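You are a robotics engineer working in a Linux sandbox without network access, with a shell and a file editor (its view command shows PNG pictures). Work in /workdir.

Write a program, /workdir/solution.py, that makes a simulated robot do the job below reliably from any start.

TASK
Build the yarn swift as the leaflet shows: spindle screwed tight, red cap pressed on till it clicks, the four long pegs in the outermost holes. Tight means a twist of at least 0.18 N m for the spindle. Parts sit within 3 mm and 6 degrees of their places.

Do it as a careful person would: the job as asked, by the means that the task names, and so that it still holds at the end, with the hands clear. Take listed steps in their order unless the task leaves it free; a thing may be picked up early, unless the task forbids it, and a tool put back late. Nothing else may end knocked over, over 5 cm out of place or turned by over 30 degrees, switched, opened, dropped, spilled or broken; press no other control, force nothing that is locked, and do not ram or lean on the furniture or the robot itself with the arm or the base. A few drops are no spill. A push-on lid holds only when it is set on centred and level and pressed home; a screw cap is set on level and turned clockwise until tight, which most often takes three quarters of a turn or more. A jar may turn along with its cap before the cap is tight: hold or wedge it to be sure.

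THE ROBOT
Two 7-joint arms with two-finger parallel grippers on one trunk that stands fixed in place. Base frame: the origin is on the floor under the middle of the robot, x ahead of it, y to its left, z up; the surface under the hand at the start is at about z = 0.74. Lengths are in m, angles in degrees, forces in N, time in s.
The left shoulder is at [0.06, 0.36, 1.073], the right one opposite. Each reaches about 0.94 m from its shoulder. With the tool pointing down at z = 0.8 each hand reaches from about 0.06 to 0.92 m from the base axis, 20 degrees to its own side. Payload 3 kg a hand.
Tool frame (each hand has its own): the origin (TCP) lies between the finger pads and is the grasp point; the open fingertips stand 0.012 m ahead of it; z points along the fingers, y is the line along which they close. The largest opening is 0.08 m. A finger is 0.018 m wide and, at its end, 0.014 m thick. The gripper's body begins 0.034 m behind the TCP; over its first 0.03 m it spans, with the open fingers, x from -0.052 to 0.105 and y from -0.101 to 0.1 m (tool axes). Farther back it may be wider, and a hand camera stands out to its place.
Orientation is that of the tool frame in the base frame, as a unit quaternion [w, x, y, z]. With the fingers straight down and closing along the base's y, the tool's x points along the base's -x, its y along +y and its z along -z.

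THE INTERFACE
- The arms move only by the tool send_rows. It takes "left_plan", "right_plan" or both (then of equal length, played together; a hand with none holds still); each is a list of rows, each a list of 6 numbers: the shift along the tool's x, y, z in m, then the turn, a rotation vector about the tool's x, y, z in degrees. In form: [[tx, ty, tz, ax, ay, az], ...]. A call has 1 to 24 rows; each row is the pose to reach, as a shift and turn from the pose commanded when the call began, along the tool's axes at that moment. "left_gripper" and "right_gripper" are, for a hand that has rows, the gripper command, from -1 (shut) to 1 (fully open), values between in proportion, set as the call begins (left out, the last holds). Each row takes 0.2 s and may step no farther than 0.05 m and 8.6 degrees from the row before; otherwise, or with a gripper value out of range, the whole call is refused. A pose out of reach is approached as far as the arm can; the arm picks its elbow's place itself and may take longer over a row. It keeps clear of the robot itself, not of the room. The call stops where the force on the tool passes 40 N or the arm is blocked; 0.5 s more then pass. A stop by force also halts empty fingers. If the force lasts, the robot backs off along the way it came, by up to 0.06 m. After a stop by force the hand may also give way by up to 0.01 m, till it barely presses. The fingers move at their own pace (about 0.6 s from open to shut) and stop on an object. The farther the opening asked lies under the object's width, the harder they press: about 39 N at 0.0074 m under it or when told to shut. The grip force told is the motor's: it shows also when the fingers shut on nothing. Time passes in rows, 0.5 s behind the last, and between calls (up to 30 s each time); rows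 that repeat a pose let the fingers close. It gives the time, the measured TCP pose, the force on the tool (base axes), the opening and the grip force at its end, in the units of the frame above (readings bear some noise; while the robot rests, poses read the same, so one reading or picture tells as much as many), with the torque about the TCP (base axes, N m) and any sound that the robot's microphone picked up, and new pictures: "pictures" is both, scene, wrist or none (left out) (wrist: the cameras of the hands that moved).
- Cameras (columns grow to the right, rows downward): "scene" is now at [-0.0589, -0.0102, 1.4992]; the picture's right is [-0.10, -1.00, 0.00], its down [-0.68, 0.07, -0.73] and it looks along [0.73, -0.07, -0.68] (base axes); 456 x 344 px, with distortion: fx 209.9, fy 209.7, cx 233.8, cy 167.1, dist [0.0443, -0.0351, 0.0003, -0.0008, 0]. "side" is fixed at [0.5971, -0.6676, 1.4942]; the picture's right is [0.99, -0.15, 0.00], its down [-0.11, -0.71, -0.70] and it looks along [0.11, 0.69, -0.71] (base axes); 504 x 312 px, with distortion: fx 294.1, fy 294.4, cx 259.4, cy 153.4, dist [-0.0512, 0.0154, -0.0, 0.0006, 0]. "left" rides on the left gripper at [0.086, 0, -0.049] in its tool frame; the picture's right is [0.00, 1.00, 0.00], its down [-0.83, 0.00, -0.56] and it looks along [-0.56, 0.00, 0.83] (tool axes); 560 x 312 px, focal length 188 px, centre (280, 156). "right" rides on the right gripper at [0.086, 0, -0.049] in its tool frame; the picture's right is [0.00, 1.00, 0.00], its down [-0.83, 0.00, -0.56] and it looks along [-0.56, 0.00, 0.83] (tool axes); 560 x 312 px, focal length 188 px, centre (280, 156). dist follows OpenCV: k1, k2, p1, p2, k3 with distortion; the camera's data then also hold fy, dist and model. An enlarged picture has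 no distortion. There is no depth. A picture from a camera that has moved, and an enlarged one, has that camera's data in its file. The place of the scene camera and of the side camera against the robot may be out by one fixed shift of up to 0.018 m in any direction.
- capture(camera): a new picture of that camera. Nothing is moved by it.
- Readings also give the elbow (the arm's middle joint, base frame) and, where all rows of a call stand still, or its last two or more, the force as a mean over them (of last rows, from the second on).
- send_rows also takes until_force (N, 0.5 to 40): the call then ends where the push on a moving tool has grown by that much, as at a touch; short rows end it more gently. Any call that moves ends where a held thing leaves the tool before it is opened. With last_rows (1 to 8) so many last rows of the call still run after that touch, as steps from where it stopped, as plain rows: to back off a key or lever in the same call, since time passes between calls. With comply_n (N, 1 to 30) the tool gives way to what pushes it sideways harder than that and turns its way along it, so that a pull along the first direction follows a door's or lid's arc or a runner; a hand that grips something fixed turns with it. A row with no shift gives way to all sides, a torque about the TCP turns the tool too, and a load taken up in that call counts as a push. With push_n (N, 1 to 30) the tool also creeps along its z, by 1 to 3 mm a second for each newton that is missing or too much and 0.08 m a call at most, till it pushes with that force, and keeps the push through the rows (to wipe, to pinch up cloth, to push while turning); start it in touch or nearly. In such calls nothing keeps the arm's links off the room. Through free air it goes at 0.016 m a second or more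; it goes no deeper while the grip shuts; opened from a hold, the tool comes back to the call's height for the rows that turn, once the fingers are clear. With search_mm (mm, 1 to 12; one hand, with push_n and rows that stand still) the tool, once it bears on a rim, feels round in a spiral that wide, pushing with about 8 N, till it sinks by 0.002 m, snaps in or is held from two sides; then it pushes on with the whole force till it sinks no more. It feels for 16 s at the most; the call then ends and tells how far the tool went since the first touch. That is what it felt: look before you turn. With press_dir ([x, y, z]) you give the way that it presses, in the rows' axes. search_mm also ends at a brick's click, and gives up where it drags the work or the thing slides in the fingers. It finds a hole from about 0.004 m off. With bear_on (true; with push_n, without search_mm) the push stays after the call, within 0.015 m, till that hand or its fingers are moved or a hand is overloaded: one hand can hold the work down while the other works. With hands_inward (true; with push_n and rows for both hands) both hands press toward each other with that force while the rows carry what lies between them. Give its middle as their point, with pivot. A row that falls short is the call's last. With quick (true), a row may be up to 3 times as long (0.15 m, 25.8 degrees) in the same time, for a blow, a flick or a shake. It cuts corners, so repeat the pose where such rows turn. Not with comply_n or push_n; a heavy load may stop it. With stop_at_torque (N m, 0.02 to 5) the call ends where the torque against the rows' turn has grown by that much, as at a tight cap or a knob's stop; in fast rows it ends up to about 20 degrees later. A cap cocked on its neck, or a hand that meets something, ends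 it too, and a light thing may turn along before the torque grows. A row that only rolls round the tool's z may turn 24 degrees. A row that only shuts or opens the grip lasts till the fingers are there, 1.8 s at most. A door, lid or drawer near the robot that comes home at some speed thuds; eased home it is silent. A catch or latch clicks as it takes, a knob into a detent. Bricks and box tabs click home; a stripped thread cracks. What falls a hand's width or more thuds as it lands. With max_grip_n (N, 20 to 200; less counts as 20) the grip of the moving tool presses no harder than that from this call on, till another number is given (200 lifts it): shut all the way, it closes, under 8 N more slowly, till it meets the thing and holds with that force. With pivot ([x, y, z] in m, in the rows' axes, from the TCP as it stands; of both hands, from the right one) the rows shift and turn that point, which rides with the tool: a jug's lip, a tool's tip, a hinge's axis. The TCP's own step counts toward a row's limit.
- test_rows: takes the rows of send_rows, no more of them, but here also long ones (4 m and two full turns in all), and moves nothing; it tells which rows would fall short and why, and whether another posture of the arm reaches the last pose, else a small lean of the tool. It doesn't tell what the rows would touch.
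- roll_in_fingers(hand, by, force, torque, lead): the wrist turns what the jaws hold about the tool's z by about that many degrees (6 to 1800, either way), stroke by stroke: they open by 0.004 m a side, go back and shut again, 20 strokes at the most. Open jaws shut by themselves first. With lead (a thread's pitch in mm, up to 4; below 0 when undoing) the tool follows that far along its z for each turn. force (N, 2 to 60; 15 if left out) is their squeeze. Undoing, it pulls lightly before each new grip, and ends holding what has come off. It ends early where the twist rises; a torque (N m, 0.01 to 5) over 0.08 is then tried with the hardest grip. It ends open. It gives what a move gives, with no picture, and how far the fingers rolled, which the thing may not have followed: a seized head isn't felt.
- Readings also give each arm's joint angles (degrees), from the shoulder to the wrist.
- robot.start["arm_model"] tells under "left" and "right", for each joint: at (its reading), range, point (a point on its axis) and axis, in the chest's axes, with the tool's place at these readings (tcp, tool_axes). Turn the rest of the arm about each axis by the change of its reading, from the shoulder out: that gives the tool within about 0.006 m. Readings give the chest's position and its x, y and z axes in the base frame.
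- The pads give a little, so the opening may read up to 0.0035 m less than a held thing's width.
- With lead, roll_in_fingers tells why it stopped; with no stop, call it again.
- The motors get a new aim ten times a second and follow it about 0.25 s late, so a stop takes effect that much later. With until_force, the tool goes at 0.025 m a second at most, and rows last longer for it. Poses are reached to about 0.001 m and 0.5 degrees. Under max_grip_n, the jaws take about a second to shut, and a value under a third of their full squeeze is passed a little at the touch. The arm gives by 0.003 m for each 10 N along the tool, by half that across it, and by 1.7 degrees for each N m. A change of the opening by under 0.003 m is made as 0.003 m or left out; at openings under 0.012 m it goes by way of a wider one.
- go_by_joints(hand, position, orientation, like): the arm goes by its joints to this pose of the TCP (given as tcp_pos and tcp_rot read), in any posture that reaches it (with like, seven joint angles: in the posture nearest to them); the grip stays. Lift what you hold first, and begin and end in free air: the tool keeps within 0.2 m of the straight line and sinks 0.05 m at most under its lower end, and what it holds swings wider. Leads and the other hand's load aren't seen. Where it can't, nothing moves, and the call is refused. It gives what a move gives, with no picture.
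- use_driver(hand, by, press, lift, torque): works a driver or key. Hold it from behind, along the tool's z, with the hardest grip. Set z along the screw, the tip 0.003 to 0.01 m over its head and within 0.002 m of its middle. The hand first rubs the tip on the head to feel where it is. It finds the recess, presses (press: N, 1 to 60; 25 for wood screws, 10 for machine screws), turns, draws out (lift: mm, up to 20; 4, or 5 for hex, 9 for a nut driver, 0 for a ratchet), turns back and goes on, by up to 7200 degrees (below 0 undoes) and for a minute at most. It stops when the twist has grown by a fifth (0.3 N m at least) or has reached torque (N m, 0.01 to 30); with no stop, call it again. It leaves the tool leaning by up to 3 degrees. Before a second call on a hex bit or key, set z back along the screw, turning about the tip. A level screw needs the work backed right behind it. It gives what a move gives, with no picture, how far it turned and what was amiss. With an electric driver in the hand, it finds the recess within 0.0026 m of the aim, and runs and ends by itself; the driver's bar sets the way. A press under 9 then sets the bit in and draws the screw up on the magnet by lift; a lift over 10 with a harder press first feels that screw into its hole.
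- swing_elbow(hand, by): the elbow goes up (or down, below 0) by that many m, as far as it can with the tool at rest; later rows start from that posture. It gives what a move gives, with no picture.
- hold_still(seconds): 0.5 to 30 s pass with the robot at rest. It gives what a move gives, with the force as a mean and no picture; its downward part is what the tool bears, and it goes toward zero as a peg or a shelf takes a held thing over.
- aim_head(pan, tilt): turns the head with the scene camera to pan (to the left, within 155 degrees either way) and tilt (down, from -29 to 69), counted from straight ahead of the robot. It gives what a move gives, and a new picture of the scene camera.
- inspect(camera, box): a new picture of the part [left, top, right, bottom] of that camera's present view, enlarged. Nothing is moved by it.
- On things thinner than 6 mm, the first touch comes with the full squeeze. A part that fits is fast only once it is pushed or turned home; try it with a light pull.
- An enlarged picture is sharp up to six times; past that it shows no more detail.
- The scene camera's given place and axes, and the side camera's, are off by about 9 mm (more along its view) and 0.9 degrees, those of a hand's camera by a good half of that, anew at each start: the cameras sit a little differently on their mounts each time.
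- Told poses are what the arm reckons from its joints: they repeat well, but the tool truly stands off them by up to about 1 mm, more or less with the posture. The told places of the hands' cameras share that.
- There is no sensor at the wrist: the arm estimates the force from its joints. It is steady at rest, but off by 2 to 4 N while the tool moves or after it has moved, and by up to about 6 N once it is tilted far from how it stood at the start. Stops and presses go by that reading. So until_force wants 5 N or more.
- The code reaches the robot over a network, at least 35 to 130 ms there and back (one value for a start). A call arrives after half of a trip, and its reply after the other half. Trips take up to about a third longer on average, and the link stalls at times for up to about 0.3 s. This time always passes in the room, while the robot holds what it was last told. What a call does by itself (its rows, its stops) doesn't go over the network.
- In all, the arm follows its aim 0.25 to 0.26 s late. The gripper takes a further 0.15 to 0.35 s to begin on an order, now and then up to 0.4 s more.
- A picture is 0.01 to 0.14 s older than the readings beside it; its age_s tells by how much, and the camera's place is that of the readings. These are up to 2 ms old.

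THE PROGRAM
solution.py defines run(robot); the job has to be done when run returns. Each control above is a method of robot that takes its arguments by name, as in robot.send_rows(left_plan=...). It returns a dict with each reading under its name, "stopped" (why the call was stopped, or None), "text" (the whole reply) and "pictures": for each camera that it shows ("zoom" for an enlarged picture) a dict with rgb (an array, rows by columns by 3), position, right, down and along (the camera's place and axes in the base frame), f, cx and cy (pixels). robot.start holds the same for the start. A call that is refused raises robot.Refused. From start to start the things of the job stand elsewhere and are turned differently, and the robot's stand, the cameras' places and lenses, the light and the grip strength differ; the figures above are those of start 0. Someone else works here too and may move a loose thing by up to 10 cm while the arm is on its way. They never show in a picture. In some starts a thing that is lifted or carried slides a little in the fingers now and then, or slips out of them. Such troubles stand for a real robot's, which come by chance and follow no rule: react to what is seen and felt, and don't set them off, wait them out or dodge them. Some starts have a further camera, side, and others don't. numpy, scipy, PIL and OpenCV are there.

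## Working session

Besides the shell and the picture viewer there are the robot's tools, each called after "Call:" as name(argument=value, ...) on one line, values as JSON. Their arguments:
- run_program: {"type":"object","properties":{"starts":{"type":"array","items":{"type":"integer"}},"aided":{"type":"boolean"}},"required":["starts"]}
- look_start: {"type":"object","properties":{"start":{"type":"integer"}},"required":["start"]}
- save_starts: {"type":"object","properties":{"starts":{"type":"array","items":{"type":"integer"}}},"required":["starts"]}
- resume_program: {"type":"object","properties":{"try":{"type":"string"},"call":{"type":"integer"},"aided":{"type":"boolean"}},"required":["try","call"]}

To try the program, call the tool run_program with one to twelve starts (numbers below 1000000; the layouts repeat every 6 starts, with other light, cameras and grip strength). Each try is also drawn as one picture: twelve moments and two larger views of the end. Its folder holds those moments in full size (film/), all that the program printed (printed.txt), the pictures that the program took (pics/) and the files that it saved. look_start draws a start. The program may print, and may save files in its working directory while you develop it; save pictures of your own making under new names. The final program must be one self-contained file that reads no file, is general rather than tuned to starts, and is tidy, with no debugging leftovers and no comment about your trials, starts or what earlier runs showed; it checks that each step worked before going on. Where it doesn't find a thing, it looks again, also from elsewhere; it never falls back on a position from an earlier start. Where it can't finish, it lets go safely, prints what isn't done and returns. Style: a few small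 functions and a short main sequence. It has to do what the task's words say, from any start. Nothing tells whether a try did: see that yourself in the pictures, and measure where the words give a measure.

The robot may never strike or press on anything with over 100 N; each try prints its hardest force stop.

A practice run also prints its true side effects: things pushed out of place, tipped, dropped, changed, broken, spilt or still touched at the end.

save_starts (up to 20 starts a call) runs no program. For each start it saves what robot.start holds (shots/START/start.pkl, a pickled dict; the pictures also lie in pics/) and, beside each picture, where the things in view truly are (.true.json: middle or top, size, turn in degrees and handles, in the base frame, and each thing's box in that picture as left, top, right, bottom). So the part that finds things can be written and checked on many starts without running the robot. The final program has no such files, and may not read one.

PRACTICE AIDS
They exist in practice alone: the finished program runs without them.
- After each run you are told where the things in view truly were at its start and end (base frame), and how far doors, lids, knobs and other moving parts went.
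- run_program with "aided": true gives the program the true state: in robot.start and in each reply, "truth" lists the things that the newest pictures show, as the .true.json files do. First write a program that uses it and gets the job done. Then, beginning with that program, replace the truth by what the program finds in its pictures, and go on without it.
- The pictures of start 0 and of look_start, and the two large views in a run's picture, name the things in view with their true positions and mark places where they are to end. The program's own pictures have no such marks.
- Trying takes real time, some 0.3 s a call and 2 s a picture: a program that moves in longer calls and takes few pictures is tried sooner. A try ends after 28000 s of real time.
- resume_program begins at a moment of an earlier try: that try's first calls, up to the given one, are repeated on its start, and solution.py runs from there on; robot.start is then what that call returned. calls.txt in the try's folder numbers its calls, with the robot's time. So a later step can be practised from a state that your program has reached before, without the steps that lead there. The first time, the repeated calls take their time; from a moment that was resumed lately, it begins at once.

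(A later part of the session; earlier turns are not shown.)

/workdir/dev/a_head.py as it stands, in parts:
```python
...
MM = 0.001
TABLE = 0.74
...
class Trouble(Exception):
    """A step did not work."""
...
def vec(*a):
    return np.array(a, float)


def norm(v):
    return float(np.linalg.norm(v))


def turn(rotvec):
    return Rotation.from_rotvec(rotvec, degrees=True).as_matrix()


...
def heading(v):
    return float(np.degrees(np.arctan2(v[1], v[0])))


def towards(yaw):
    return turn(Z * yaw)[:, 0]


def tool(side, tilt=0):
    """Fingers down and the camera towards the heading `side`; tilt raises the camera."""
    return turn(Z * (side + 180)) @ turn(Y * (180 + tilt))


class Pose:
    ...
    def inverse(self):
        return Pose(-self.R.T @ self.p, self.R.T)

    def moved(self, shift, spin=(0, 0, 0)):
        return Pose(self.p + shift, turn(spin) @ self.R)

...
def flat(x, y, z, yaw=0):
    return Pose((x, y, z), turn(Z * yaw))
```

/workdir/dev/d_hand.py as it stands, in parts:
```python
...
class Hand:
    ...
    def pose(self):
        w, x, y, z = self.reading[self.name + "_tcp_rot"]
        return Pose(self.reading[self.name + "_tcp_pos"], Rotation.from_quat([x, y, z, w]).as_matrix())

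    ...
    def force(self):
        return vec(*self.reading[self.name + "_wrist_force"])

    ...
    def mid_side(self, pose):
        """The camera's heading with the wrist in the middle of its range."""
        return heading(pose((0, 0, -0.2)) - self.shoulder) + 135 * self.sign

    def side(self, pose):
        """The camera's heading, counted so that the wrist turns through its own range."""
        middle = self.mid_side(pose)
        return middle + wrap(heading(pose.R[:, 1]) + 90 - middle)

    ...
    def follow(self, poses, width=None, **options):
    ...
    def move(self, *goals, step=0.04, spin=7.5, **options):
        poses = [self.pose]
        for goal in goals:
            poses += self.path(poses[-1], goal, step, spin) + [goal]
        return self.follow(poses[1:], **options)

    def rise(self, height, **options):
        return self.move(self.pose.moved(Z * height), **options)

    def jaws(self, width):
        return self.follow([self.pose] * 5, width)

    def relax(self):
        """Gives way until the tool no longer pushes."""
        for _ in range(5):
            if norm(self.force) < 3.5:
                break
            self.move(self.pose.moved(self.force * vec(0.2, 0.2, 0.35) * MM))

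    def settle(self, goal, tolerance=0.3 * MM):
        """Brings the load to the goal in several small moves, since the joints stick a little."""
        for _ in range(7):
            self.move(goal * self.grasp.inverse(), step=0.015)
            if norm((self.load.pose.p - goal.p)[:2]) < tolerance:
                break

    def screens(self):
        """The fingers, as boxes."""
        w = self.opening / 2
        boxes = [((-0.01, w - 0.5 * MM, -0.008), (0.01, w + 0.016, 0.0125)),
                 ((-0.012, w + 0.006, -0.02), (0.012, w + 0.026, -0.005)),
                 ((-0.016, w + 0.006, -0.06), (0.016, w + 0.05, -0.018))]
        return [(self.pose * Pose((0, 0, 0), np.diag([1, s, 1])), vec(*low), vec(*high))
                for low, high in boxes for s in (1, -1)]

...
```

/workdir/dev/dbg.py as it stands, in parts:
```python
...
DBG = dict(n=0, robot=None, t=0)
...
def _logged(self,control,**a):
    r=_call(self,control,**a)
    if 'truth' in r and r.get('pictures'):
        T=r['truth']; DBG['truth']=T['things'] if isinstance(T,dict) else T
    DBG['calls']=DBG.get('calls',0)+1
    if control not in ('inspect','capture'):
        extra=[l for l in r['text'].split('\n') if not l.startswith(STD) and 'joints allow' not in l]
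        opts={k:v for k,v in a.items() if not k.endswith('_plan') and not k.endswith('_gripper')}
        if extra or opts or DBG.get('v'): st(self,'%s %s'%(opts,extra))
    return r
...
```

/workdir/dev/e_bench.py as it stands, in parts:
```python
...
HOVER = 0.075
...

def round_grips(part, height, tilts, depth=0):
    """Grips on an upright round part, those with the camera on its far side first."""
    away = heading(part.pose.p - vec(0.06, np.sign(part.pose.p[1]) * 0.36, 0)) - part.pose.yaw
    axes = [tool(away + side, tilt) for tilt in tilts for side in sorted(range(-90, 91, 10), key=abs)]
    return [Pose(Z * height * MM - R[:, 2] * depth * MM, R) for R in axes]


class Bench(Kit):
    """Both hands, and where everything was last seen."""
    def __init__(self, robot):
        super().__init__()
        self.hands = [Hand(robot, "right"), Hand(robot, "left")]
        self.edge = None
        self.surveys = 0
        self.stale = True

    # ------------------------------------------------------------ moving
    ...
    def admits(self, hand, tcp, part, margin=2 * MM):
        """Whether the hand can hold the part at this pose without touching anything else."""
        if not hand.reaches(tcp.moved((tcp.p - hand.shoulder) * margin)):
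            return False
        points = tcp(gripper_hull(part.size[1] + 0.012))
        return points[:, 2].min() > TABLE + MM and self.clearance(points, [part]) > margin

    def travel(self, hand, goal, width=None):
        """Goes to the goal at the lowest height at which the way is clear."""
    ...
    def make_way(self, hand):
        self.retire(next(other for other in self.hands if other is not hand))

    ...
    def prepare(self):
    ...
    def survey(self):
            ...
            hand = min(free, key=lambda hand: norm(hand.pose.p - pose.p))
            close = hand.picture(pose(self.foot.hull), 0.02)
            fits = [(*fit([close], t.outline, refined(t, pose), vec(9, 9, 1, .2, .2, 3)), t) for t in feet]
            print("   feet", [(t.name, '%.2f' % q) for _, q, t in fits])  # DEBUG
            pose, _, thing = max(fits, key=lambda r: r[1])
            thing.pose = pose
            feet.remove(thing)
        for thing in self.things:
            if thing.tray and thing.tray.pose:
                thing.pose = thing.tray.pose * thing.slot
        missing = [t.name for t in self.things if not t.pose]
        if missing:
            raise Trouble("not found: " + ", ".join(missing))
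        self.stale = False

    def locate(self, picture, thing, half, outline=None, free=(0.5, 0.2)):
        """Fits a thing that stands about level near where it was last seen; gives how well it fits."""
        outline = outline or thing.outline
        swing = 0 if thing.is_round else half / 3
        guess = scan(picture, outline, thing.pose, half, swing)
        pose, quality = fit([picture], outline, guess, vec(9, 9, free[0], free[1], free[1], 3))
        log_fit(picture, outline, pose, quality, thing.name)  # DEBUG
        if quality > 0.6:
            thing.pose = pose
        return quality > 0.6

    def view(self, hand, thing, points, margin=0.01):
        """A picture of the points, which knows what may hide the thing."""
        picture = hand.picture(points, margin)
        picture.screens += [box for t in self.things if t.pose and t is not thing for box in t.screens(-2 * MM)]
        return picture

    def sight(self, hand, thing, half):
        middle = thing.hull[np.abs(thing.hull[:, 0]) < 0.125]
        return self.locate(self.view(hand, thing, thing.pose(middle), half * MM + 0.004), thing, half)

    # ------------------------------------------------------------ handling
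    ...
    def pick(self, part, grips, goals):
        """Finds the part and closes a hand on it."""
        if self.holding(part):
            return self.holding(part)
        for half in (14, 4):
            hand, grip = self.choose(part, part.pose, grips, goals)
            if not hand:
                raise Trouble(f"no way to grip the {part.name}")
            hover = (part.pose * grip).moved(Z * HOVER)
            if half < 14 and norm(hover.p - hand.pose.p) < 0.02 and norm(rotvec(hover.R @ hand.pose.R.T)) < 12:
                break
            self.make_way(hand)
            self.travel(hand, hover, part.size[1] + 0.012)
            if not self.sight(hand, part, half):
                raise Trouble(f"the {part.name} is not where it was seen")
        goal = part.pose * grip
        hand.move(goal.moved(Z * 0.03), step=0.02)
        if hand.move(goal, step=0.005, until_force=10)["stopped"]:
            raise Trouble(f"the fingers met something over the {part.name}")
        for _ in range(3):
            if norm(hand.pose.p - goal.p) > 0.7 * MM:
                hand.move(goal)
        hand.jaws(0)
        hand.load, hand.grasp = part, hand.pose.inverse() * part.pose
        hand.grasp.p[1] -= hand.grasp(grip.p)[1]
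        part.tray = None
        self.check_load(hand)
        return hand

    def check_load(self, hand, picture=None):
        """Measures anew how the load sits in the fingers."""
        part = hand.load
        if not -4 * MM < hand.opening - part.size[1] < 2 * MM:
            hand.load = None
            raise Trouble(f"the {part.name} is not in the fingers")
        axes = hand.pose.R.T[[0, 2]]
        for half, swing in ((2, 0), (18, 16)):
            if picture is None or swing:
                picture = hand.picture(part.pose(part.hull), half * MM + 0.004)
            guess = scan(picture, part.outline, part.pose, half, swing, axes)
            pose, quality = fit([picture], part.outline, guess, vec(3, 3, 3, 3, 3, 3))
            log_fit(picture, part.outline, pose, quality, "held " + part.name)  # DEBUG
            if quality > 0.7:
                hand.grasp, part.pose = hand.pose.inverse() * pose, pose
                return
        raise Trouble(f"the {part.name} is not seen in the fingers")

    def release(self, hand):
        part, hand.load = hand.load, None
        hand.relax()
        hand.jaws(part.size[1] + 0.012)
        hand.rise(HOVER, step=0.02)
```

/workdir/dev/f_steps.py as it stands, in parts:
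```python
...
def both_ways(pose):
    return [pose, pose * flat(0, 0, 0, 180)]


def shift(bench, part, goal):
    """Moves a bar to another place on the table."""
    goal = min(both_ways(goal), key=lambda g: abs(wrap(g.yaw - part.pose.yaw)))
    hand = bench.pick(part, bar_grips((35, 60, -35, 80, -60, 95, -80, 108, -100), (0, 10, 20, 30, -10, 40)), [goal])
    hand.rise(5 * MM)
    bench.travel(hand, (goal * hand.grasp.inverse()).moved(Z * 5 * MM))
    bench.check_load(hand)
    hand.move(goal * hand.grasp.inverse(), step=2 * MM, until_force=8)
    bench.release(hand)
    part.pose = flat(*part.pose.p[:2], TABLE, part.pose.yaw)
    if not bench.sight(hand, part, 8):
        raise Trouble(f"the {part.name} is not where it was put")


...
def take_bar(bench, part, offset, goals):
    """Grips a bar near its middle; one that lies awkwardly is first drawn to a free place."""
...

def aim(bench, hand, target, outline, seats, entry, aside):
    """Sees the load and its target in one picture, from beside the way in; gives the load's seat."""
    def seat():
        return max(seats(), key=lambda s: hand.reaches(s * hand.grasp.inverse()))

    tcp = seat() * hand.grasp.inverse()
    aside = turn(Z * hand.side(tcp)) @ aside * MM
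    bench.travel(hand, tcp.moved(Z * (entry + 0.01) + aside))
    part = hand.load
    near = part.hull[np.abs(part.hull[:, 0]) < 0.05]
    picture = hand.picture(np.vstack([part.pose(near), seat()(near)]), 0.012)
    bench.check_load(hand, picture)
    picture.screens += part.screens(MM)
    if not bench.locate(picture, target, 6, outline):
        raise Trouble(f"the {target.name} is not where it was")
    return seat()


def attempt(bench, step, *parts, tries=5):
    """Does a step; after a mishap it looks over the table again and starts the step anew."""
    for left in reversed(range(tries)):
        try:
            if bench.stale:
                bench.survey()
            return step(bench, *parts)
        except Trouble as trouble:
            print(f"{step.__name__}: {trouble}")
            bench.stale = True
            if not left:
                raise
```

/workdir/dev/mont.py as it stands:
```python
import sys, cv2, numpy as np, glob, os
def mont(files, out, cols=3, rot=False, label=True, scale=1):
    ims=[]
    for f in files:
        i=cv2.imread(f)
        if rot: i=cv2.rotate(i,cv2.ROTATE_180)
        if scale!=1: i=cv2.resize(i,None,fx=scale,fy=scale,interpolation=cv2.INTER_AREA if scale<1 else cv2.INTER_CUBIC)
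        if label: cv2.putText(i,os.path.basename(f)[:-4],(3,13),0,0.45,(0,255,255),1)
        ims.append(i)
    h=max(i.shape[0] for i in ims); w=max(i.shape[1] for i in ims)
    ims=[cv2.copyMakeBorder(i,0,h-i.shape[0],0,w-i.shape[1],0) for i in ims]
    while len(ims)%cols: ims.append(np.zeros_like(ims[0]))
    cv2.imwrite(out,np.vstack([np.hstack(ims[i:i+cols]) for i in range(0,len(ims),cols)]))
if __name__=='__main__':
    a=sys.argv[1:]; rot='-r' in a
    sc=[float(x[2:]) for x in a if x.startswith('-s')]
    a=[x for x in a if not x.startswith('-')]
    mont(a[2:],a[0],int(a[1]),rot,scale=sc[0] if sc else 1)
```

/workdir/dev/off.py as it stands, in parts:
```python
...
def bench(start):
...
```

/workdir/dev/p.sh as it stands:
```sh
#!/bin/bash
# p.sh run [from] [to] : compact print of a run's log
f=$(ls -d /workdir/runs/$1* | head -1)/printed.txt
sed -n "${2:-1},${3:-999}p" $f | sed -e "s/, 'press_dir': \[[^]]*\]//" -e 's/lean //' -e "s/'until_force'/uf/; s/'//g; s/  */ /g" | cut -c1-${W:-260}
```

```bash
cd /workdir && dev/p.sh 024 | head -34 | tail -16 | cut -c1-190; python dev/mont.py pics/a.png 3 runs/024_start0/fit0{17,19,20,21,22,23}.jpg
```

```text
 feet [(swift foot, 0.66), (cross foot, 1.00)]
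 feet [(swift foot, 0.99)]
 fit 9 swift foot q=0.97 (0.8051 -0.0669 0.7392 yaw 63.53 0.18) true [0.806, -0.067] bot 0.740 yaw -117.0 tilt 0
 #65 t=128 r p=[ 0.7891 -0.0983 0.7552] F=[-0.9 1. -0.3] T=[0.05, -0.11, 0.05] op=0.0517 {uf: 10} []
 fit 10 held swift foot q=0.92 (0.8059 -0.0654 0.7392 yaw 63.48 0.14) true [0.806, -0.066] bot 0.740 yaw -117.0 tilt 0
 fit 11 held swift foot q=0.93 (0.6742 -0.0299 0.7441 yaw 89.73 0.19) true [0.675, -0.03] bot 0.744 yaw -91.0 tilt 0
 #71 t=135 r p=[ 0.6741 -0.0663 0.7561] F=[ 1.5 1.1 -0.3] T=[0.0, 0.17, 0.04] op=0.0398 {uf: 8} []
 fit 12 swift foot q=0.97 (0.6738 -0.0305 0.7395 yaw 90.26 0.10) true [0.674, -0.031] bot 0.740 yaw -90.0 tilt 0
take_bar: no room to grip the cross foot
 feet [(cross foot, 0.80)]
 fit 13 cross foot q=1.00 (0.8036 0.1776 0.7395 yaw 1.82 0.19) true [0.804, 0.177] bot 0.740 yaw 2.0 tilt 0
 #85 t=166 l p=[0.7084 0.1745 0.7556] F=[1. 1.7 1.5] T=[-0.09, 0.34, -0.17] op=0.0520 {uf: 10} []
 fit 14 held cross foot q=0.99 (0.8036 0.1777 0.7398 yaw 1.76 1.10) true [0.804, 0.178] bot 0.740 yaw 2.0 tilt 0
 fit 15 held cross foot q=1.00 (0.8431 0.1376 0.7455 yaw 1.75 0.33) true [0.843, 0.138] bot 0.746 yaw 2.0 tilt 1
 #91 t=173 l p=[0.7481 0.1358 0.7558] F=[1.9 0.4 0.8] T=[-0.12, 0.4, -0.19] op=0.0401 {uf: 8} []
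 fit 16 cross foot q=1.00 (0.8432 0.1386 0.7395 yaw 1.61 0.07) true [0.843, 0.139] bot 0.740 yaw 2.0 tilt 0
```

View /workdir/pics/a.png

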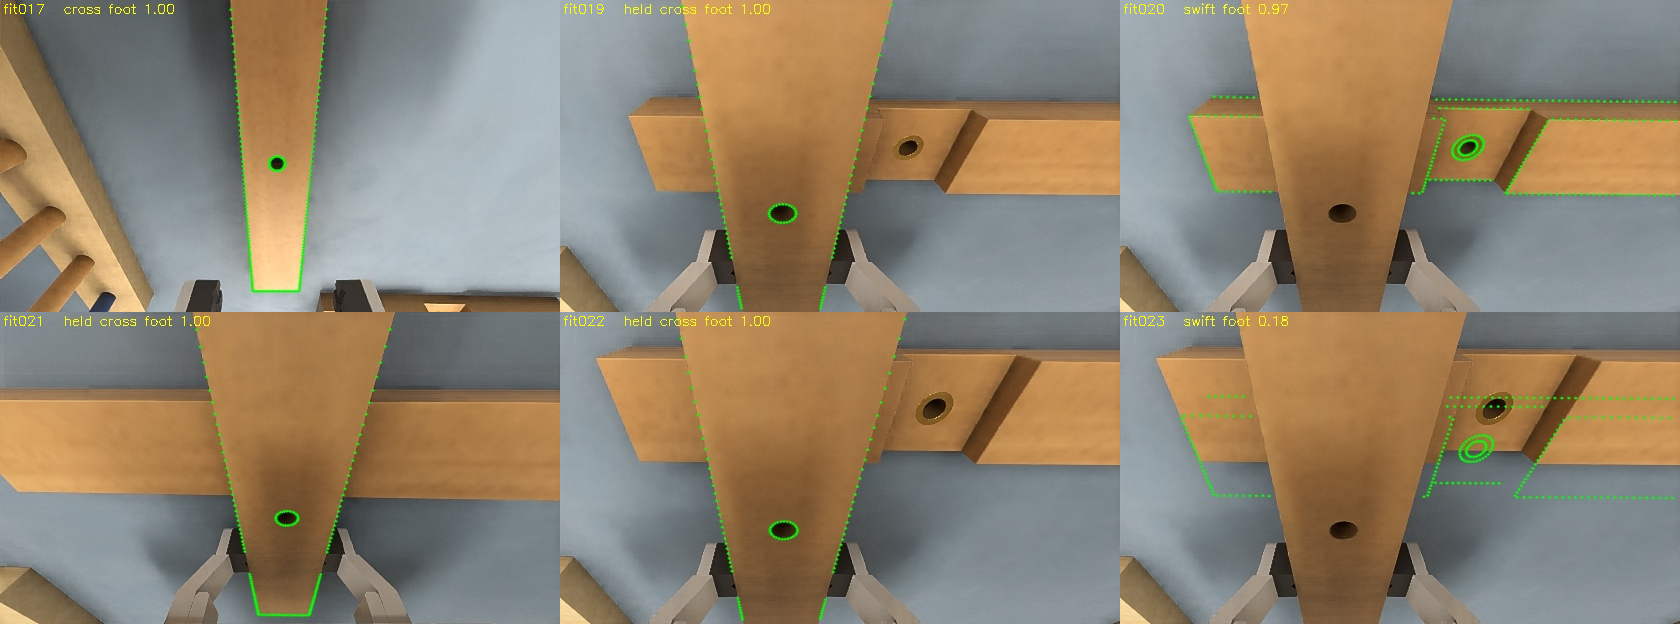

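```bash
cd /workdir && sed -n 100,108p runs/024_start0/calls.txt | cut -c1-150; cat >> dev/dbg.py <<'E'
import base64
def checkpoint(b,tag):
    P=lambda p: None if p is None else (p.p,p.R)
    S=dict(calls=DBG['calls'],edge=b.edge,stale=b.stale,surveys=b.surveys,
        things=[(P(t.pose),t.tray is not None,t.built) for t in b.things],
        hands=[(P(h.mount),P(h.grasp),b.things.index(h.load) if h.load else None) for h in b.hands])
    pickle.dump(S,open('ck_%s.pkl'%tag,'wb')); print('CHECKPOINT',tag,DBG['calls'])
def restore(b):
    S=pickle.loads(base64.b64decode(CK)); P=lambda p: None if p is None else Pose(*p)
    DBG['calls']=S['calls']; b.edge,b.stale,b.surveys=S['edge'],S['stale'],S['surveys']
    for t,(p,tray,built) in zip(b.things,S['things']):
        t.pose,t.built=P(p),built
        if not tray: t.tray=None
    for h,(m,g,l) in zip(b.hands,S['hands']):
        h.mount,h.grasp,h.load=P(m),P(g),None if l is None else b.things[l]
E
cat > dev/mk.sh <<'E'
#!/bin/bash
# usage: mk.sh main.py [run tag] -> debug build
cd /workdir; cat dev/a_head.py dev/b_vision.py dev/c_kit.py dev/d_hand.py dev/e_bench.py dev/f_steps.py dev/dbg.py $1 > solution.py
if [ -n "$2" ]; then f=$(ls runs/$2*/ck_$3.pkl | head -1); echo "CK='$(base64 -w0 $f)'" >> solution.py; python -c "import pickle;print('$f',pickle.load(open('$f','rb'))['calls'])"; else echo "CK=None" >> solution.py; fi
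python -m py_compile solution.py
E
cat > dev/m1.py <<'E'
def run(robot):
    b=Bench(robot)
    b.prepare()
    attempt(b,park,b.pale); attempt(b,park,b.dark); attempt(b,set_foot)
    checkpoint(b,'foot')
    seats=lambda: both_ways(b.foot.pose*flat(0,0,0,90))
    h=attempt(b,take_bar,b.cross,35,seats())
    h.rise(0.005)
    seat=aim(b,h,b.foot,b.foot.outline,seats,0.02,vec(0,60,0))
    checkpoint(b,'aim')
E
dev/mk.sh dev/m1.py
```

```text
100 185.2 s capture
101 186.2 s send_rows
102 189.9 s send_rows
103 193.5 s send_rows
104 193.6 s inspect
105 195.5 s send_rows
106 196.5 s send_rows
107 197.5 s send_rows
108 199.1 s send_rows
```

Call:
run_program(starts=[1], aided=true)

```text
start 1: the program ran to its end; ended at 160 s after 87 calls; force stops 0; side effects: swift cross is still touched; picture: runs/025_start1/film.png
truly, at the start (base frame, m): swift foot middle [0.769, -0.037, 0.75], turned -95.0 degrees; cross foot middle [0.809, 0.166, 0.75], turned -3.0 degrees; spacer ring middle [0.865, -0.287, 0.777], turned -89.0 degrees; bearing washer middle [0.866, -0.352, 0.774], turned -89.0 degrees; top washer middle [0.867, -0.407, 0.774], turned -89.0 degrees; dark swift arm middle [0.681, -0.121, 0.748], turned -96.0 degrees; pale swift arm middle [0.571, -0.049, 0.748], turned -89.0 degrees; skein peg middle [0.721, 0.277, 0.798], turned -61.0 degrees; skein peg middle [0.76, 0.299, 0.798], turned -61.0 degrees; skein peg middle [0.8, 0.321, 0.798], turned -61.0 degrees; skein peg middle [0.839, 0.343, 0.798], turned -61.0 degrees; yarn end peg middle [0.682, 0.255, 0.773], turned -61.0 degrees; spindle middle [0.795, -0.303, 0.786], turned -89.0 degrees; spindle cap middle [0.797, -0.383, 0.776], turned -89.0 degrees; parts board middle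 [0.831, -0.342, 0.758], turned -89.0 degrees; peg holder middle [0.76, 0.299, 0.75], turned -61.0 degrees
truly, at the end (base frame, m): swift foot middle [0.673, -0.03, 0.75], turned -90.0 degrees; cross foot middle [0.674, -0.09, 0.781], turned 0.0 degrees; spacer ring middle [0.865, -0.287, 0.777], turned -89.0 degrees; bearing washer middle [0.866, -0.352, 0.774], turned -89.0 degrees; top washer middle [0.867, -0.407, 0.774], turned -89.0 degrees; dark swift arm middle [0.639, -0.44, 0.748], turned -90.0 degrees; pale swift arm middle [0.572, -0.44, 0.748], turned -90.0 degrees; skein peg middle [0.721, 0.277, 0.798], turned -61.0 degrees; skein peg middle [0.76, 0.299, 0.798], turned -61.0 degrees; skein peg middle [0.8, 0.321, 0.798], turned -61.0 degrees; skein peg middle [0.839, 0.343, 0.798], turned -61.0 degrees; yarn end peg middle [0.682, 0.255, 0.773], turned -61.0 degrees; spindle middle [0.795, -0.303, 0.786], turned -89.0 degrees; spindle cap middle [0.797, -0.383, 0.776], turned -89.0 degrees; parts board middle [0.831, -0.342, 0.758], turned -89.0 degrees; leaflet middle [1.076, 0.067, 0.873], turned -89.0 degrees
0 -0.1205 0.7389 yaw 83.72 lean 0.33) true [0.681, -0.121] bot 0.740 yaw -96.0 tilt 0
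   #35 t=62 r p=[ 0.6853 -0.0857  0.7544] F=[-0.7 -0.8  0.7] T=[0.16, -0.34, 0.06] op=0.0418 {'until_force': 10} []
  fit 6 held dark arm q=0.99 (0.6824 -0.1208 0.7402 yaw 83.78 lean 0.12) true [0.681, -0.121] bot 0.740 yaw -96.0 tilt 0
  fit 7 held dark arm q=1.00 (0.6395 -0.4403 0.7446 yaw 89.93 lean 0.32) true [0.638, -0.441] bot 0.743 yaw -90.0 tilt 0
   #44 t=74 r p=[ 0.6394 -0.4043  0.7554] F=[-0.5 -0.1 -0.7] T=[0.24, -0.33, 0.23] op=0.0296 {'until_force': 8} []
  fit 8 dark arm q=0.97 (0.6394 -0.4400 0.7399 yaw 90.18 lean 0.05) true [0.639, -0.44] bot 0.740 yaw -90.0 tilt 0
  fit 9 swift foot q=0.95 (0.7703 -0.0359 0.7410 yaw 85.33 lean 0.41) true [0.769, -0.037] bot 0.740 yaw -95.0 tilt 0
   #52 t=90 r p=[ 0.7676 -0.0709  0.7578] F=[-0.5 -0.8  1.1] T=[0.25, -0.12, 0.21] op=0.0516 {'until_force': 10} []
  fit 10 held swift foot q=0.99 (0.7696 -0.0364 0.7406 yaw 85.40 lean 0.85) true [0.769, -0.037] bot 0.740 yaw -95.0 tilt 0
  fit 11 held swift foot q=0.97 (0.6735 -0.0292 0.7454 yaw 90.06 lean 0.29) true [0.673, -0.029] bot 0.745 yaw -90.0 tilt 1
   #59 t=98 r p=[ 0.6742 -0.065   0.7571] F=[-1.5 -1.1  2. ] T=[0.45, -0.1, 0.28] op=0.0400 {'until_force': 8} []
  fit 12 swift foot q=0.99 (0.6745 -0.0297 0.7410 yaw 90.14 lean 0.11) true [0.673, -0.03] bot 0.740 yaw -90.0 tilt 0
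CHECKPOINT foot 62
  fit 13 cross foot q=1.00 (0.8088 0.1658 0.7399 yaw 176.65 lean 0.16) true [0.809, 0.166] bot 0.740 yaw -3.0 tilt 0
   #68 t=120 l p=[0.7748 0.1676 0.7724] F=[-0.9 -0.7 -0.1] T=[-0.2, -0.08, 0.0] op=0.0520 {'until_force': 10} ["stopped in row 6 (left hand): the force on the tool changed by as much as was asked; the commanded pose now lies on the row's line, as far along as the tool got"]
take_bar: the fingers met something over the cross foot
   feet [('cross foot', '1.00')]
  fit 14 cross foot q=1.00 (0.7443 0.1460 0.7397 yaw 177.98 lean 0.14) true [0.744, 0.146] bot 0.740 yaw -2.0 tilt 0
   #79 t=150 l p=[0.7796 0.1452 0.7563] F=[ 0.2 -1.2  1.1] T=[0.02, -0.05, 0.12] op=0.0520 {'until_force': 10} []
  fit 15 held cross foot q=1.00 (0.7439 0.1457 0.7399 yaw 177.82 lean 0.66) true [0.744, 0.145] bot 0.740 yaw -2.0 tilt 0
  fit 16 held cross foot q=1.00 (0.6743 -0.0895 0.7709 yaw -179.92 lean 0.53) true [0.674, -0.09] bot 0.771 yaw 0.0 tilt 0
  fit 17 swift foot q=0.99 (0.6741 -0.0300 0.7395 yaw 89.75 lean 0.21) true [0.673, -0.03] bot 0.740 yaw -90.0 tilt 0
CHECKPOINT aim 87
```

```bash
cd /workdir && cat > dev/m2.py <<'E'
def creep(h,seat,z0,z1):
    f0=h.force[2]; z=z0; out=[]
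    for k in range(14):
        h.move(seat.moved(Z*z*MM)*h.grasp.inverse(),step=2*MM)
        e=(h.load.pose.p-seat.p)/MM; out.append('%.2f,%.2f,%.1f|%.0f'%(*e,h.force[2]-f0))
        if h.force[2]-f0>5: print('  creep blocked',*out); return False
        if e[2]<z1: break
        if abs(e[:2]).max()<0.2 or k>5: z-=1.0
    print('  creep ok',*out); return True
def run(robot):
    b=Bench(robot); restore(b); h=b.hands[1]
    seats=lambda: both_ways(b.foot.pose*flat(0,0,0,90))
    for k in range(6):
        seat=aim(b,h,b.foot,b.foot.outline,seats,0.02,vec(0,60,0))
        h.move(seat.moved(Z*0.025)*h.grasp.inverse())
        if creep(h,seat,21.5,18):
            h.move(seat.moved(Z*0.013)*h.grasp.inverse(),step=2*MM,until_force=6)
            if creep(h,seat,11.5,8):
                h.move(seat.moved(Z*0.001)*h.grasp.inverse(),step=2*MM,until_force=6)
        print('RESULT',(h.load.pose.p-seat.p)/MM)
        h.rise(0.031-h.load.pose.p[2]+TABLE,step=0.004)
E
cat >> dev/dbg.py <<'E'
E
sed -i "s/        if extra or opts or DBG.get('v'): st(self,'%s %s'%(opts,extra))/        extra=[l.replace('the force on the tool changed by as much as was asked','touch').split('; the commanded')[0] for l in extra]; opts.pop('press_dir',0)\n        if extra or set(opts)-{'until_force'} or DBG.get('v'): st(self,'%s %s'%(opts,extra))/" dev/dbg.py
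dev/mk.sh dev/m2.py 025 aim
```

```text
runs/025_start1/ck_aim.pkl 87
```

Call:
resume_program(try="runs/025_start1", call=87, aided=true)

```text
start 1: the program ran to its end; ended at 321 s after 148 calls; force stops 0; side effects: swift cross is still touched; picture: runs/026_start1/film.png
truly, at the start (base frame, m): swift foot middle [0.769, -0.037, 0.75], turned -95.0 degrees; cross foot middle [0.809, 0.166, 0.75], turned -3.0 degrees; spacer ring middle [0.865, -0.287, 0.777], turned -89.0 degrees; bearing washer middle [0.866, -0.352, 0.774], turned -89.0 degrees; top washer middle [0.867, -0.407, 0.774], turned -89.0 degrees; dark swift arm middle [0.681, -0.121, 0.748], turned -96.0 degrees; pale swift arm middle [0.571, -0.049, 0.748], turned -89.0 degrees; skein peg middle [0.721, 0.277, 0.798], turned -61.0 degrees; skein peg middle [0.76, 0.299, 0.798], turned -61.0 degrees; skein peg middle [0.8, 0.321, 0.798], turned -61.0 degrees; skein peg middle [0.839, 0.343, 0.798], turned -61.0 degrees; yarn end peg middle [0.682, 0.255, 0.773], turned -61.0 degrees; spindle middle [0.795, -0.303, 0.786], turned -89.0 degrees; spindle cap middle [0.797, -0.383, 0.776], turned -89.0 degrees; parts board middle [0.831, -0.342, 0.758], turned -89.0 degrees; peg holder middle [0.76, 0.299, 0.75], turned -61.0 degrees
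truly, at the end (base frame, m): swift foot middle [0.674, -0.031, 0.75], turned -91.0 degrees; cross foot middle [0.675, -0.031, 0.781], turned -1.0 degrees; spacer ring middle [0.865, -0.287, 0.777], turned -89.0 degrees; bearing washer middle [0.866, -0.352, 0.774], turned -89.0 degrees; top washer middle [0.867, -0.407, 0.774], turned -89.0 degrees; dark swift arm middle [0.639, -0.44, 0.748], turned -90.0 degrees; pale swift arm middle [0.572, -0.44, 0.748], turned -90.0 degrees; skein peg middle [0.721, 0.277, 0.798], turned -61.0 degrees; skein peg middle [0.76, 0.299, 0.798], turned -61.0 degrees; skein peg middle [0.8, 0.321, 0.798], turned -61.0 degrees; skein peg middle [0.839, 0.343, 0.798], turned -61.0 degrees; yarn end peg middle [0.682, 0.255, 0.773], turned -61.0 degrees; spindle middle [0.795, -0.303, 0.786], turned -89.0 degrees; spindle cap middle [0.797, -0.383, 0.776], turned -89.0 degrees; parts board middle [0.831, -0.342, 0.758], turned -89.0 degrees; peg holder middle [0.76, 0.299, 0.75], turned -61.0 degrees
lean 0.76) true [0.672, -0.09] bot 0.769 yaw -1.0 tilt 0
  fit 6 swift foot q=0.98 (0.6745 -0.0304 0.7395 yaw 89.39 lean 0.28) true [0.674, -0.031] bot 0.740 yaw -90.0 tilt 0
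  creep ok 0.70,-0.39,21.7|1 -0.30,-0.24,21.3|0 0.10,0.49,22.2|-1 -0.09,-0.22,21.4|1 -0.19,-0.22,21.6|0 0.13,0.73,21.7|-0 0.43,-0.57,21.1|0 -0.39,-0.36,20.6|0 -0.19,0.81,20.2|1 -0.21,0.13,18.5|0 -0.13,-0.12,17.2|0
  creep ok -0.43,0.06,11.9|-1 -0.25,-0.33,11.1|-1 -0.20,-0.19,11.9|-2 0.03,-0.17,11.5|-2 0.01,-0.26,10.7|-2 0.43,0.66,10.5|-1 -1.06,-0.49,10.6|-2 1.11,0.63,10.0|-0 -0.34,-0.45,7.3|-1
RESULT [ 0.1368 -0.2232  1.009 ]
  fit 7 held cross foot q=1.00 (0.6743 -0.0906 0.7700 yaw 179.33 lean 0.58) true [0.674, -0.091] bot 0.770 yaw 0.0 tilt 0
  fit 8 swift foot q=0.99 (0.6750 -0.0305 0.7394 yaw 89.26 lean 0.33) true [0.674, -0.031] bot 0.740 yaw -90.0 tilt 0
  creep ok -0.40,0.20,21.8|2 0.25,0.02,20.9|2 -0.07,-0.22,21.7|1 -0.27,-0.22,21.7|1 -0.17,0.13,21.3|1 0.06,0.03,21.0|1 -0.11,-0.32,19.1|3 -0.11,0.03,18.6|1 -0.00,0.78,17.2|3
  creep blocked 0.59,-0.46,11.4|0 -0.43,0.41,11.5|-1 -0.30,0.39,12.1|-0 -0.52,-0.71,11.2|-0 0.63,0.69,11.0|0 -0.24,-0.61,11.8|-0 -0.14,0.42,11.3|0 -0.14,-0.51,10.8|-1 0.10,0.06,10.5|2 -0.06,0.03,10.5|5 0.33,-0.05,8.3|9
RESULT [ 0.3265 -0.0471  8.3462]
  fit 9 held cross foot q=1.00 (0.6739 -0.0909 0.7709 yaw 178.98 lean 2.01) true [0.674, -0.091] bot 0.767 yaw -1.0 tilt 2
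  fit 10 swift foot q=0.98 (0.6745 -0.0301 0.7396 yaw 89.14 lean 0.31) true [0.674, -0.031] bot 0.740 yaw -90.0 tilt 0
  creep ok 0.11,-0.39,20.7|2 0.09,-0.16,21.5|1 0.24,-0.16,20.9|0 0.14,-0.06,20.8|0 -0.33,-0.26,18.8|2 -0.65,0.04,19.7|1 0.65,-0.06,19.2|1 0.04,0.34,19.2|1 0.14,-0.36,17.0|2
  creep ok 0.41,-0.48,10.9|1 -0.39,0.72,11.8|0 -0.15,-0.04,11.4|-1 0.64,-0.82,10.6|1 -0.24,0.87,10.7|-0 -0.52,-0.39,10.5|-0 0.58,-0.28,10.3|1 0.08,0.14,10.3|1 0.13,-0.06,7.1|1
RESULT [0.214  0.1598 1.6441]
  fit 11 held cross foot q=1.00 (0.6745 -0.0901 0.7700 yaw 179.08 lean 0.44) true [0.674, -0.09] bot 0.770 yaw -1.0 tilt 0
  fit 12 swift foot q=0.99 (0.6746 -0.0298 0.7397 yaw 88.92 lean 0.26) true [0.674, -0.03] bot 0.740 yaw -91.0 tilt 0
  creep ok -0.20,-0.03,21.4|2 -0.19,-0.13,21.1|2 0.01,-0.23,19.5|3 0.06,-0.23,19.0|2 0.18,0.17,19.5|2 -0.17,0.26,18.4|2 -0.29,0.12,18.3|2 0.85,0.24,18.4|-0 -0.71,-0.64,15.6|2
  creep ok -0.32,0.22,11.2|-1 -0.30,0.15,11.8|-2 -0.05,0.04,11.6|-1 0.05,-0.16,10.2|-1 0.04,-0.24,10.1|-1 0.00,-0.32,10.0|2 -0.22,-0.38,9.8|2 0.43,1.20,6.7|-2
RESULT [ 0.2325 -1.2952  1.4644]
```

```bash
cd /workdir && grep -c RESULT runs/026_start1/printed.txt; grep RESULT runs/026_start1/printed.txt | tr '\n' ' '; echo; grep -l stop_at_torque runs/*/solution.py | tr '\n' ' '; echo; for r in 009 010; do echo == $r; awk '/^def run/,0' runs/${r}*/solution.py | cut -c1-200 | head -40; done
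```

```text
6
RESULT [-0.1109 -0.6133  9.7585] RESULT [-0.0635 -0.1317  1.6366] RESULT [ 0.1368 -0.2232  1.009 ] RESULT [ 0.3265 -0.0471  8.3462] RESULT [0.214  0.1598 1.6441] RESULT [ 0.2325 -1.2952  1.4644] 
runs/008_start0/solution.py runs/009_start0/solution.py 
== 009
def run(robot):
    b = Bot(robot); L, R = Hand(b,'left'), Hand(b,'right')
    N=['swift foot','spindle']
    b.truth(N,'right')
    R.jaws(0.018,1); R.move(None,150,turn=8.5); R.st('back')
    for th in (0.1,0.15,0.2):
        r=R.rows([[0,0,0,0,0,2*(j+1)] for j in range(15)], stop_at_torque=th); print('open',th,bool(r['stopped'])); R.st()
    for th in (0.15,0.2,0.25,0.3,0.35,0.4):
        R.jaws(0.018,1); R.move(None,150,turn=8.5); R.rows([[0,0,0,0,0,3]]); R.jaws(0,1)
        R.rows([[0]*6]*3, push_n=15); R.st('push')
        r=R.rows([[0,0,0,0,0,2*(j+1)] for j in range(15)], push_n=15, stop_at_torque=th); print('shut',th,bool(r['stopped'])); R.st()
    b.truth(N,'right')
    for pn in (10,6,3,0):
        R.jaws(0.018,1); R.move(None,150,turn=8.5); R.jaws(0,1)
        kw = dict(push_n=pn) if pn else {}
        R.rows([[0]*6]*3, **kw)
        r=R.rows([[0,0,0,0,0,2*(j+1)] for j in range(15)], **kw); R.st('push %d'%pn)
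        b.truth(N,'right')
    R.jaws(0.05,1)
    R.move(R.p-V(0,0,0.03), step=0.002, until_force=6); R.st('palm'); R.zoom(R.p,2)
== 010
def run(robot):
    b = Bot(robot); L, R = Hand(b,'left'), Hand(b,'right')
    N=['swift foot','spindle']
    T=b.truth(N,'right')
    c=np.array(T['spindle'][0]['centre']); c[2]=0.782
    R.move(R.p+V(0,0,0.004)); R.jaws(0.05,1); R.move(R.p+V(0,0,0.07)); R.st('up')
    R.move(c+V(0,0,0.07),170,40,turn=8.5)
    R.move(c,170,40,step=0.004,until_force=8); R.st('down'); R.zoom(R.p,2)
    R.jaws(0,1); R.st('shut')
    kw=dict(push_n=25)
    R.rows([[0]*6]*4, press_dir=list(R.R.T@V(0,0,-1)), **kw); R.st('push')
    for k in range(24):
        ax=R.R.T@V(0,0,-1)
        r=R.rows([np.r_[0,0,0,ax*0.75*(j+1)] for j in range(4)], press_dir=list(ax), **kw); R.st('turn')
        T=b.call('capture',camera='right')['truth']; T=T['things'] if isinstance(T,dict) else T
        d={t['name']:t['yaw'] for t in T}; print('      foot',d.get('swift foot'),'rel',d.get('spindle',0)-d.get('swift foot',0))
```

```bash
cd /workdir && awk '/^def run/,0' runs/008*/solution.py | cut -c1-200 | head -30; grep -E "turn|foot" runs/010*/printed.txt | cut -c1-170 | head -24
```

```text
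def run(robot):
    b = Bot(robot); L, R = Hand(b,'left'), Hand(b,'right')
    N=['swift foot','cross foot','spindle']
    R.move(None, 180, turn=8.5); R.st('back')
    for i in range(5):
        R.jaws(0,1); R.st('shut')
        R.rows([[0]*6]*3, push_n=15); R.st('push')
        for k in range(3):
            r=R.rows([[0,0,0,0,0,4*(j+1)] for j in range(22)], push_n=15, stop_at_torque=0.3); R.st('turn')
            if r['stopped']: break
        b.truth(N,'right')
        if r['stopped']: break
        R.jaws(0.018,1); R.move(None,180,turn=8.5); R.st('back')
    R.zoom(R.p-V(0,0,0.03),2.5)
    for k in range(8):
        r=R.rows([[0,0,0,0,0,1*(j+1)] for j in range(4)], push_n=15); R.st('turn')
    b.truth(N,'right')
   T swift foot [0.673, -0.02, 0.75] -117.0 0 [0.74, 0.76] {}
turn           t=348.9 r p=[ 0.674  -0.0196  0.78  ] yaw=167.3 tilt=40.2 F=[-6.5 -5.8 25.2] T=[-0.02, 0.07, 0.19] op=0.0282 gf=38.9
      foot -117.0 rel 1.0
turn           t=350.4 r p=[ 0.6741 -0.0197  0.7796] yaw=164.6 tilt=40.0 F=[-4.  -5.3 25.9] T=[-0.17, 0.03, 0.31] op=0.0282 gf=38.6
      foot -117.0 rel -1.0
turn           t=351.9 r p=[ 0.6742 -0.0195  0.7792] yaw=161.5 tilt=40.2 F=[-5.5 -5.8 25.4] T=[-0.07, 0.03, 0.53] op=0.0282 gf=38.3
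      foot -117.0 rel -3.0
turn           t=353.3 r p=[ 0.6743 -0.0196  0.7787] yaw=158.8 tilt=40.3 F=[-5.2 -7.  24.5] T=[-0.05, 0.09, 0.51] op=0.0286 gf=39.0
      foot -117.0 rel -4.0
turn           t=354.8 r p=[ 0.6745 -0.0198  0.7786] yaw=155.7 tilt=40.1 F=[-5.1 -6.9 24.1] T=[-0.08, 0.08, 0.44] op=0.0286 gf=39.0
      foot -117.0 rel -5.0
turn           t=356.3 r p=[ 0.6745 -0.02    0.7777] yaw=152.6 tilt=40.0 F=[-6.  -6.1 25. ] T=[-0.12, 0.19, 0.41] op=0.0286 gf=39.1
      foot -117.0 rel -5.0
turn           t=357.8 r p=[ 0.6749 -0.0201  0.7771] yaw=149.6 tilt=40.0 F=[-5.8 -5.9 25.2] T=[-0.05, 0.11, 0.42] op=0.0289 gf=39.7
      foot -117.0 rel -6.0
turn           t=359.2 r p=[ 0.6747 -0.0203  0.7763] yaw=146.5 tilt=40.2 F=[-2.5 -3.9 21.6] T=[-0.18, 0.07, 0.33] op=0.0289 gf=39.6
      foot -117.0 rel -6.0
turn           t=360.7 r p=[ 0.675  -0.0204  0.7753] yaw=143.2 tilt=40.2 F=[-2.6 -3.9 24. ] T=[-0.25, 0.2, 0.16] op=0.0289 gf=38.9
      foot -117.0 rel -6.0
turn           t=362.2 r p=[ 0.6747 -0.0201  0.7745] yaw=140.4 tilt=40.1 F=[-3.4 -5.5 25.1] T=[-0.19, 0.18, 0.17] op=0.0289 gf=39.4
      foot -117.0 rel -7.0
turn           t=363.7 r p=[ 0.6747 -0.0202  0.7745] yaw=137.6 tilt=40.0 F=[-5.6 -6.4 26.6] T=[-0.15, 0.07, 0.32] op=0.0289 gf=39.1
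      foot -117.0 rel -10.0
turn           t=365.2 r p=[ 0.6753 -0.02    0.7745] yaw=134.4 tilt=40.1 F=[-4.6 -7.2 25.9] T=[0.04, 0.06, 0.39] op=0.0286 gf=38.7
```

```bash
cd /workdir && python - <<'E'
s=open('dev/d_hand.py').read()
a=s.index('    def settle('); b=s.index('    def screens(')
s=s[:a]+'''    def carry(self, goal, **options):
        """Moves so that the load comes to the goal."""
        return self.move(goal * self.grasp.inverse(), **options)

    def ease(self, seat, entry):
        """Feels the load past an edge at this height over its seat: down in small steps, sideways while it bears."""
        self.carry(seat.moved(Z * (entry + 2 * MM)), step=4 * MM, until_force=8)
        self.carry(seat.moved(Z * (entry + 1.2 * MM)))
        free = self.force[2]
        for k in range(24):
            height, bears = self.load.pose.p[2] - seat.p[2], self.force[2] - free > 4
            if height < entry - 2.5 * MM and not bears:
                print("   eased", k)  # DEBUG
                return True
            step = towards(137 * k) * 0.7 + Z * 0.3 if bears else Z * -0.7
            self.carry(seat.moved(Z * height + step * MM))
        print("   not eased", (self.load.pose.p - seat.p) / MM, self.force[2] - free)  # DEBUG
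        return False

    def press(self, force, spin=0, rows=3, **options):
        """Pushes straight down, and turns clockwise about the vertical meanwhile."""
        poses = [self.pose.moved(0, -Z * spin * (k + 1) / rows) for k in range(rows)]
        return self.follow(poses, push_n=force, press_dir=(-self.pose.R[2]).tolist(), **options)

'''+s[b:]
open('dev/d_hand.py','w').write(s)

s=open('dev/e_bench.py').read()
s=s.replace('''def round_grips(part, height, tilts, depth=0):''','''def round_grips(part, height, tilts, depths=(0,)):''')
s=s.replace('''    return [Pose(Z * height * MM - R[:, 2] * depth * MM, R) for R in axes]''','''    return [Pose((Z * height - R[:, 2] * depth) * MM, R) for depth in depths for R in axes]''')
s=s.replace('''    def sight(self, hand, thing, half):
        middle = thing.hull[np.abs(thing.hull[:, 0]) < 0.125]
        return self.locate(self.view(hand, thing, thing.pose(middle), half * MM + 0.004), thing, half)
''','''    def sight(self, hand, thing, half, **options):
        middle = thing.hull[np.abs(thing.hull[:, 0]) < 0.125]
        return self.locate(self.view(hand, thing, thing.pose(middle), half * MM + 0.004), thing, half, **options)
''')
s=s.replace('''        if quality > 0.6:
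            thing.pose = pose
        return quality > 0.6
''','''        if quality < 0.6:
            self.stale = True
            raise Trouble(f"the {thing.name} is not seen where it should be")
        self.place(thing, pose)

    def place(self, thing, pose):
        """Notes a thing's pose; if it is part of the swift, the other parts go with it."""
        for other in self.things:
            if thing.built and other.built and other is not thing:
                other.pose = other.pose.moved((pose.p - thing.pose.p) * (1, 1, 0))
        thing.pose = pose
''')
s=s.replace('''            if not self.sight(hand, part, half):
                raise Trouble(f"the {part.name} is not where it was seen")
''','''            self.sight(hand, part, half)
''')
s=s.replace('''            raise Trouble(f"the fingers met something over the {part.name}")''','''            self.stale = True
            raise Trouble(f"the fingers met something over the {part.name}")''')
s=s.replace('''            hand.load = None
            raise Trouble(f"the {part.name} is not in the fingers")''','''            hand.load, self.stale = None, True
            raise Trouble(f"the {part.name} is not in the fingers")''')
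s=s.replace("if thing.tray and thing.tray.pose:","if thing.tray and thing.tray.pose:")
open('dev/e_bench.py','w').write(s)

s=open('dev/f_steps.py').read()
s=s.replace('''    hand.move(goal * hand.grasp.inverse(), step=2 * MM, until_force=8)''','''    hand.carry(goal, step=2 * MM, until_force=8)''')
s=s.replace('''    if not bench.sight(hand, part, 8):
        raise Trouble(f"the {part.name} is not where it was put")
''','''    bench.sight(hand, part, 8)
''')
s=s.replace('''            bench.stale = True
            if not left:''','''            if not left:''')
a=s.index('def aim('); b=s.index('def attempt(')
s=s[:a]+'''def any_way(pose):
    """A round part's seat, at every turn."""
    return [flat(*pose.p, yaw) for yaw in range(0, 360, 10)]


def aim(bench, hand, target, seats, entry, aside, outline=None):
    """Sees the load and its target in one picture, from beside the way in; gives the load's seat."""
    part = hand.load

    def effort(seat):
        tcp = seat.moved(Z * entry) * hand.grasp.inverse()
        return abs(hand.side(tcp) - hand.side(hand.pose)) + 1000 * (not bench.admits(hand, tcp, part, 0.012))

    if part.tray:
        hand.rise(0.025, step=0.005)
        part.tray = None
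    seat = min(seats(), key=effort)
    tcp = seat * hand.grasp.inverse()
    bench.make_way(hand)
    bench.travel(hand, tcp.moved(Z * (entry + 0.01) + turn(Z * hand.side(tcp)) @ aside * MM))
    near = part.hull[np.abs(part.hull[:, 0]) < 0.05]
    picture = hand.picture(np.vstack([part.pose(near), seat(near)]), 0.012)
    bench.check_load(hand, picture)
    picture.screens += part.screens(MM)
    bench.locate(picture, target, 6, outline)
    seat = min(seats(), key=effort)
    hand.carry(seat.moved(Z * (entry + 0.005)), step=0.02)
    return seat


def lower(hand, seat, entries, stop=0):
    """Brings the load down over each edge in turn, to `stop` over its seat."""
    if all(hand.ease(seat, entry) for entry in entries):
        hand.carry(seat.moved(Z * stop), step=2 * MM, until_force=7)
        if hand.load.pose.p[2] - seat.p[2] < stop + 2 * MM:
            return
    hand.carry(seat.moved(Z * (entries[0] + 0.01)), step=4 * MM)
    raise Trouble(f"the {hand.load.name} does not go down")


def let_go(bench, hand, seat):
    """Releases the load and checks that it sits in its seat."""
    part = hand.load
    bench.release(hand)
    part.pose = seat
    bench.sight(hand, part, 4, free=(3, 2))
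    if norm(part.pose.p - seat.p) > 3 * MM or part.pose.lean > 4:
        raise Trouble(f"the {part.name} does not sit in its place")
    part.built = True


def cross_feet(bench):
    def seats():
        return both_ways(flat(*bench.foot.pose.p, bench.foot.pose.yaw + 90))
    hand = take_bar(bench, bench.cross, 35, seats())
    seat = aim(bench, hand, bench.foot, seats, 0.02, vec(0, 60, 0))
    lower(hand, seat, (0.02, 0.01))
    let_go(bench, hand, seat)


def on_axis(part, z):
    """The place on a part's axis, z mm over its underside."""
    return flat(*part.pose((0, 0, z * MM)), part.pose.yaw)


def set_spindle(bench):
    def seats():
        return any_way(on_axis(bench.cross, 9))
    spindle = bench.spindle
    hand = bench.pick(spindle, round_grips(spindle, 56, (0,)), seats())
    seat = aim(bench, hand, bench.cross, seats, 0.011, vec(-25, 0, 0))
    lower(hand, seat, (0.011,))
    spindle.built = True
    return hand


def wind_spindle(bench, hand):
    """Turns the spindle by its shaft, stroke by stroke, until the twist rises."""
    for _ in range(10):
        hand.relax()
        hand.load = None
        hand.jaws(0.02)
        hand.move(Pose((*hand.pose.p[:2], TABLE + 0.062), tool(hand.mid_side(hand.pose) + 140)), spin=8.4)
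        hand.jaws(0)
        hand.press(15)
        if any(hand.press(15, 135, 24, stop_at_torque=0.2)["stopped"] for _ in range(2)):
            break
    bench.spindle.pose = flat(*hand.pose.p[:2], bench.cross.pose.p[2] + 2 * MM)
    hand.relax()
    hand.jaws(0.03)
    hand.rise(HOVER)


def tighten_spindle(bench, hand):
    spindle = bench.spindle
    tcp = Pose(spindle.pose((0, 0, 0.04)), tool(heading(spindle.pose.p - hand.shoulder) + 5 * hand.sign, 40))
    bench.travel(hand, tcp.moved(Z * HOVER), 0.05)
    bench.sight(hand, spindle, 6, free=(3, 1))
    hand.move(Pose(spindle.pose((0, 0, 0.04)), tcp.R), step=0.005, until_force=10)
    hand.jaws(0)
    hand.press(20)
    reply = hand.press(20, 24, 24, stop_at_torque=0.4)
    hand.relax()
    hand.jaws(0.05)
    hand.rise(HOVER)


'''+s[b:]
open('dev/f_steps.py','w').write(s)
s=open('dev/e_bench.py').read()
s=s.replace('''        part.tray = None
        self.check_load(hand)''','''        self.check_load(hand)''')
s=s.replace("if thing.tray and thing.tray.pose:","if thing.tray and thing.tray.pose and thing not in held:")
open('dev/e_bench.py','w').write(s)
E
cat > dev/m3.py <<'E'
def run(robot):
    b=Bench(robot); restore(b)
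    attempt(b,cross_feet); checkpoint(b,'cross')
    h=attempt(b,set_spindle); checkpoint(b,'spindle')
    wind_spindle(b,h); checkpoint(b,'wound')
    tighten_spindle(b,h); checkpoint(b,'tight')
E
dev/mk.sh dev/m3.py 025 aim
```

```text
runs/025_start1/ck_aim.pkl 87
```

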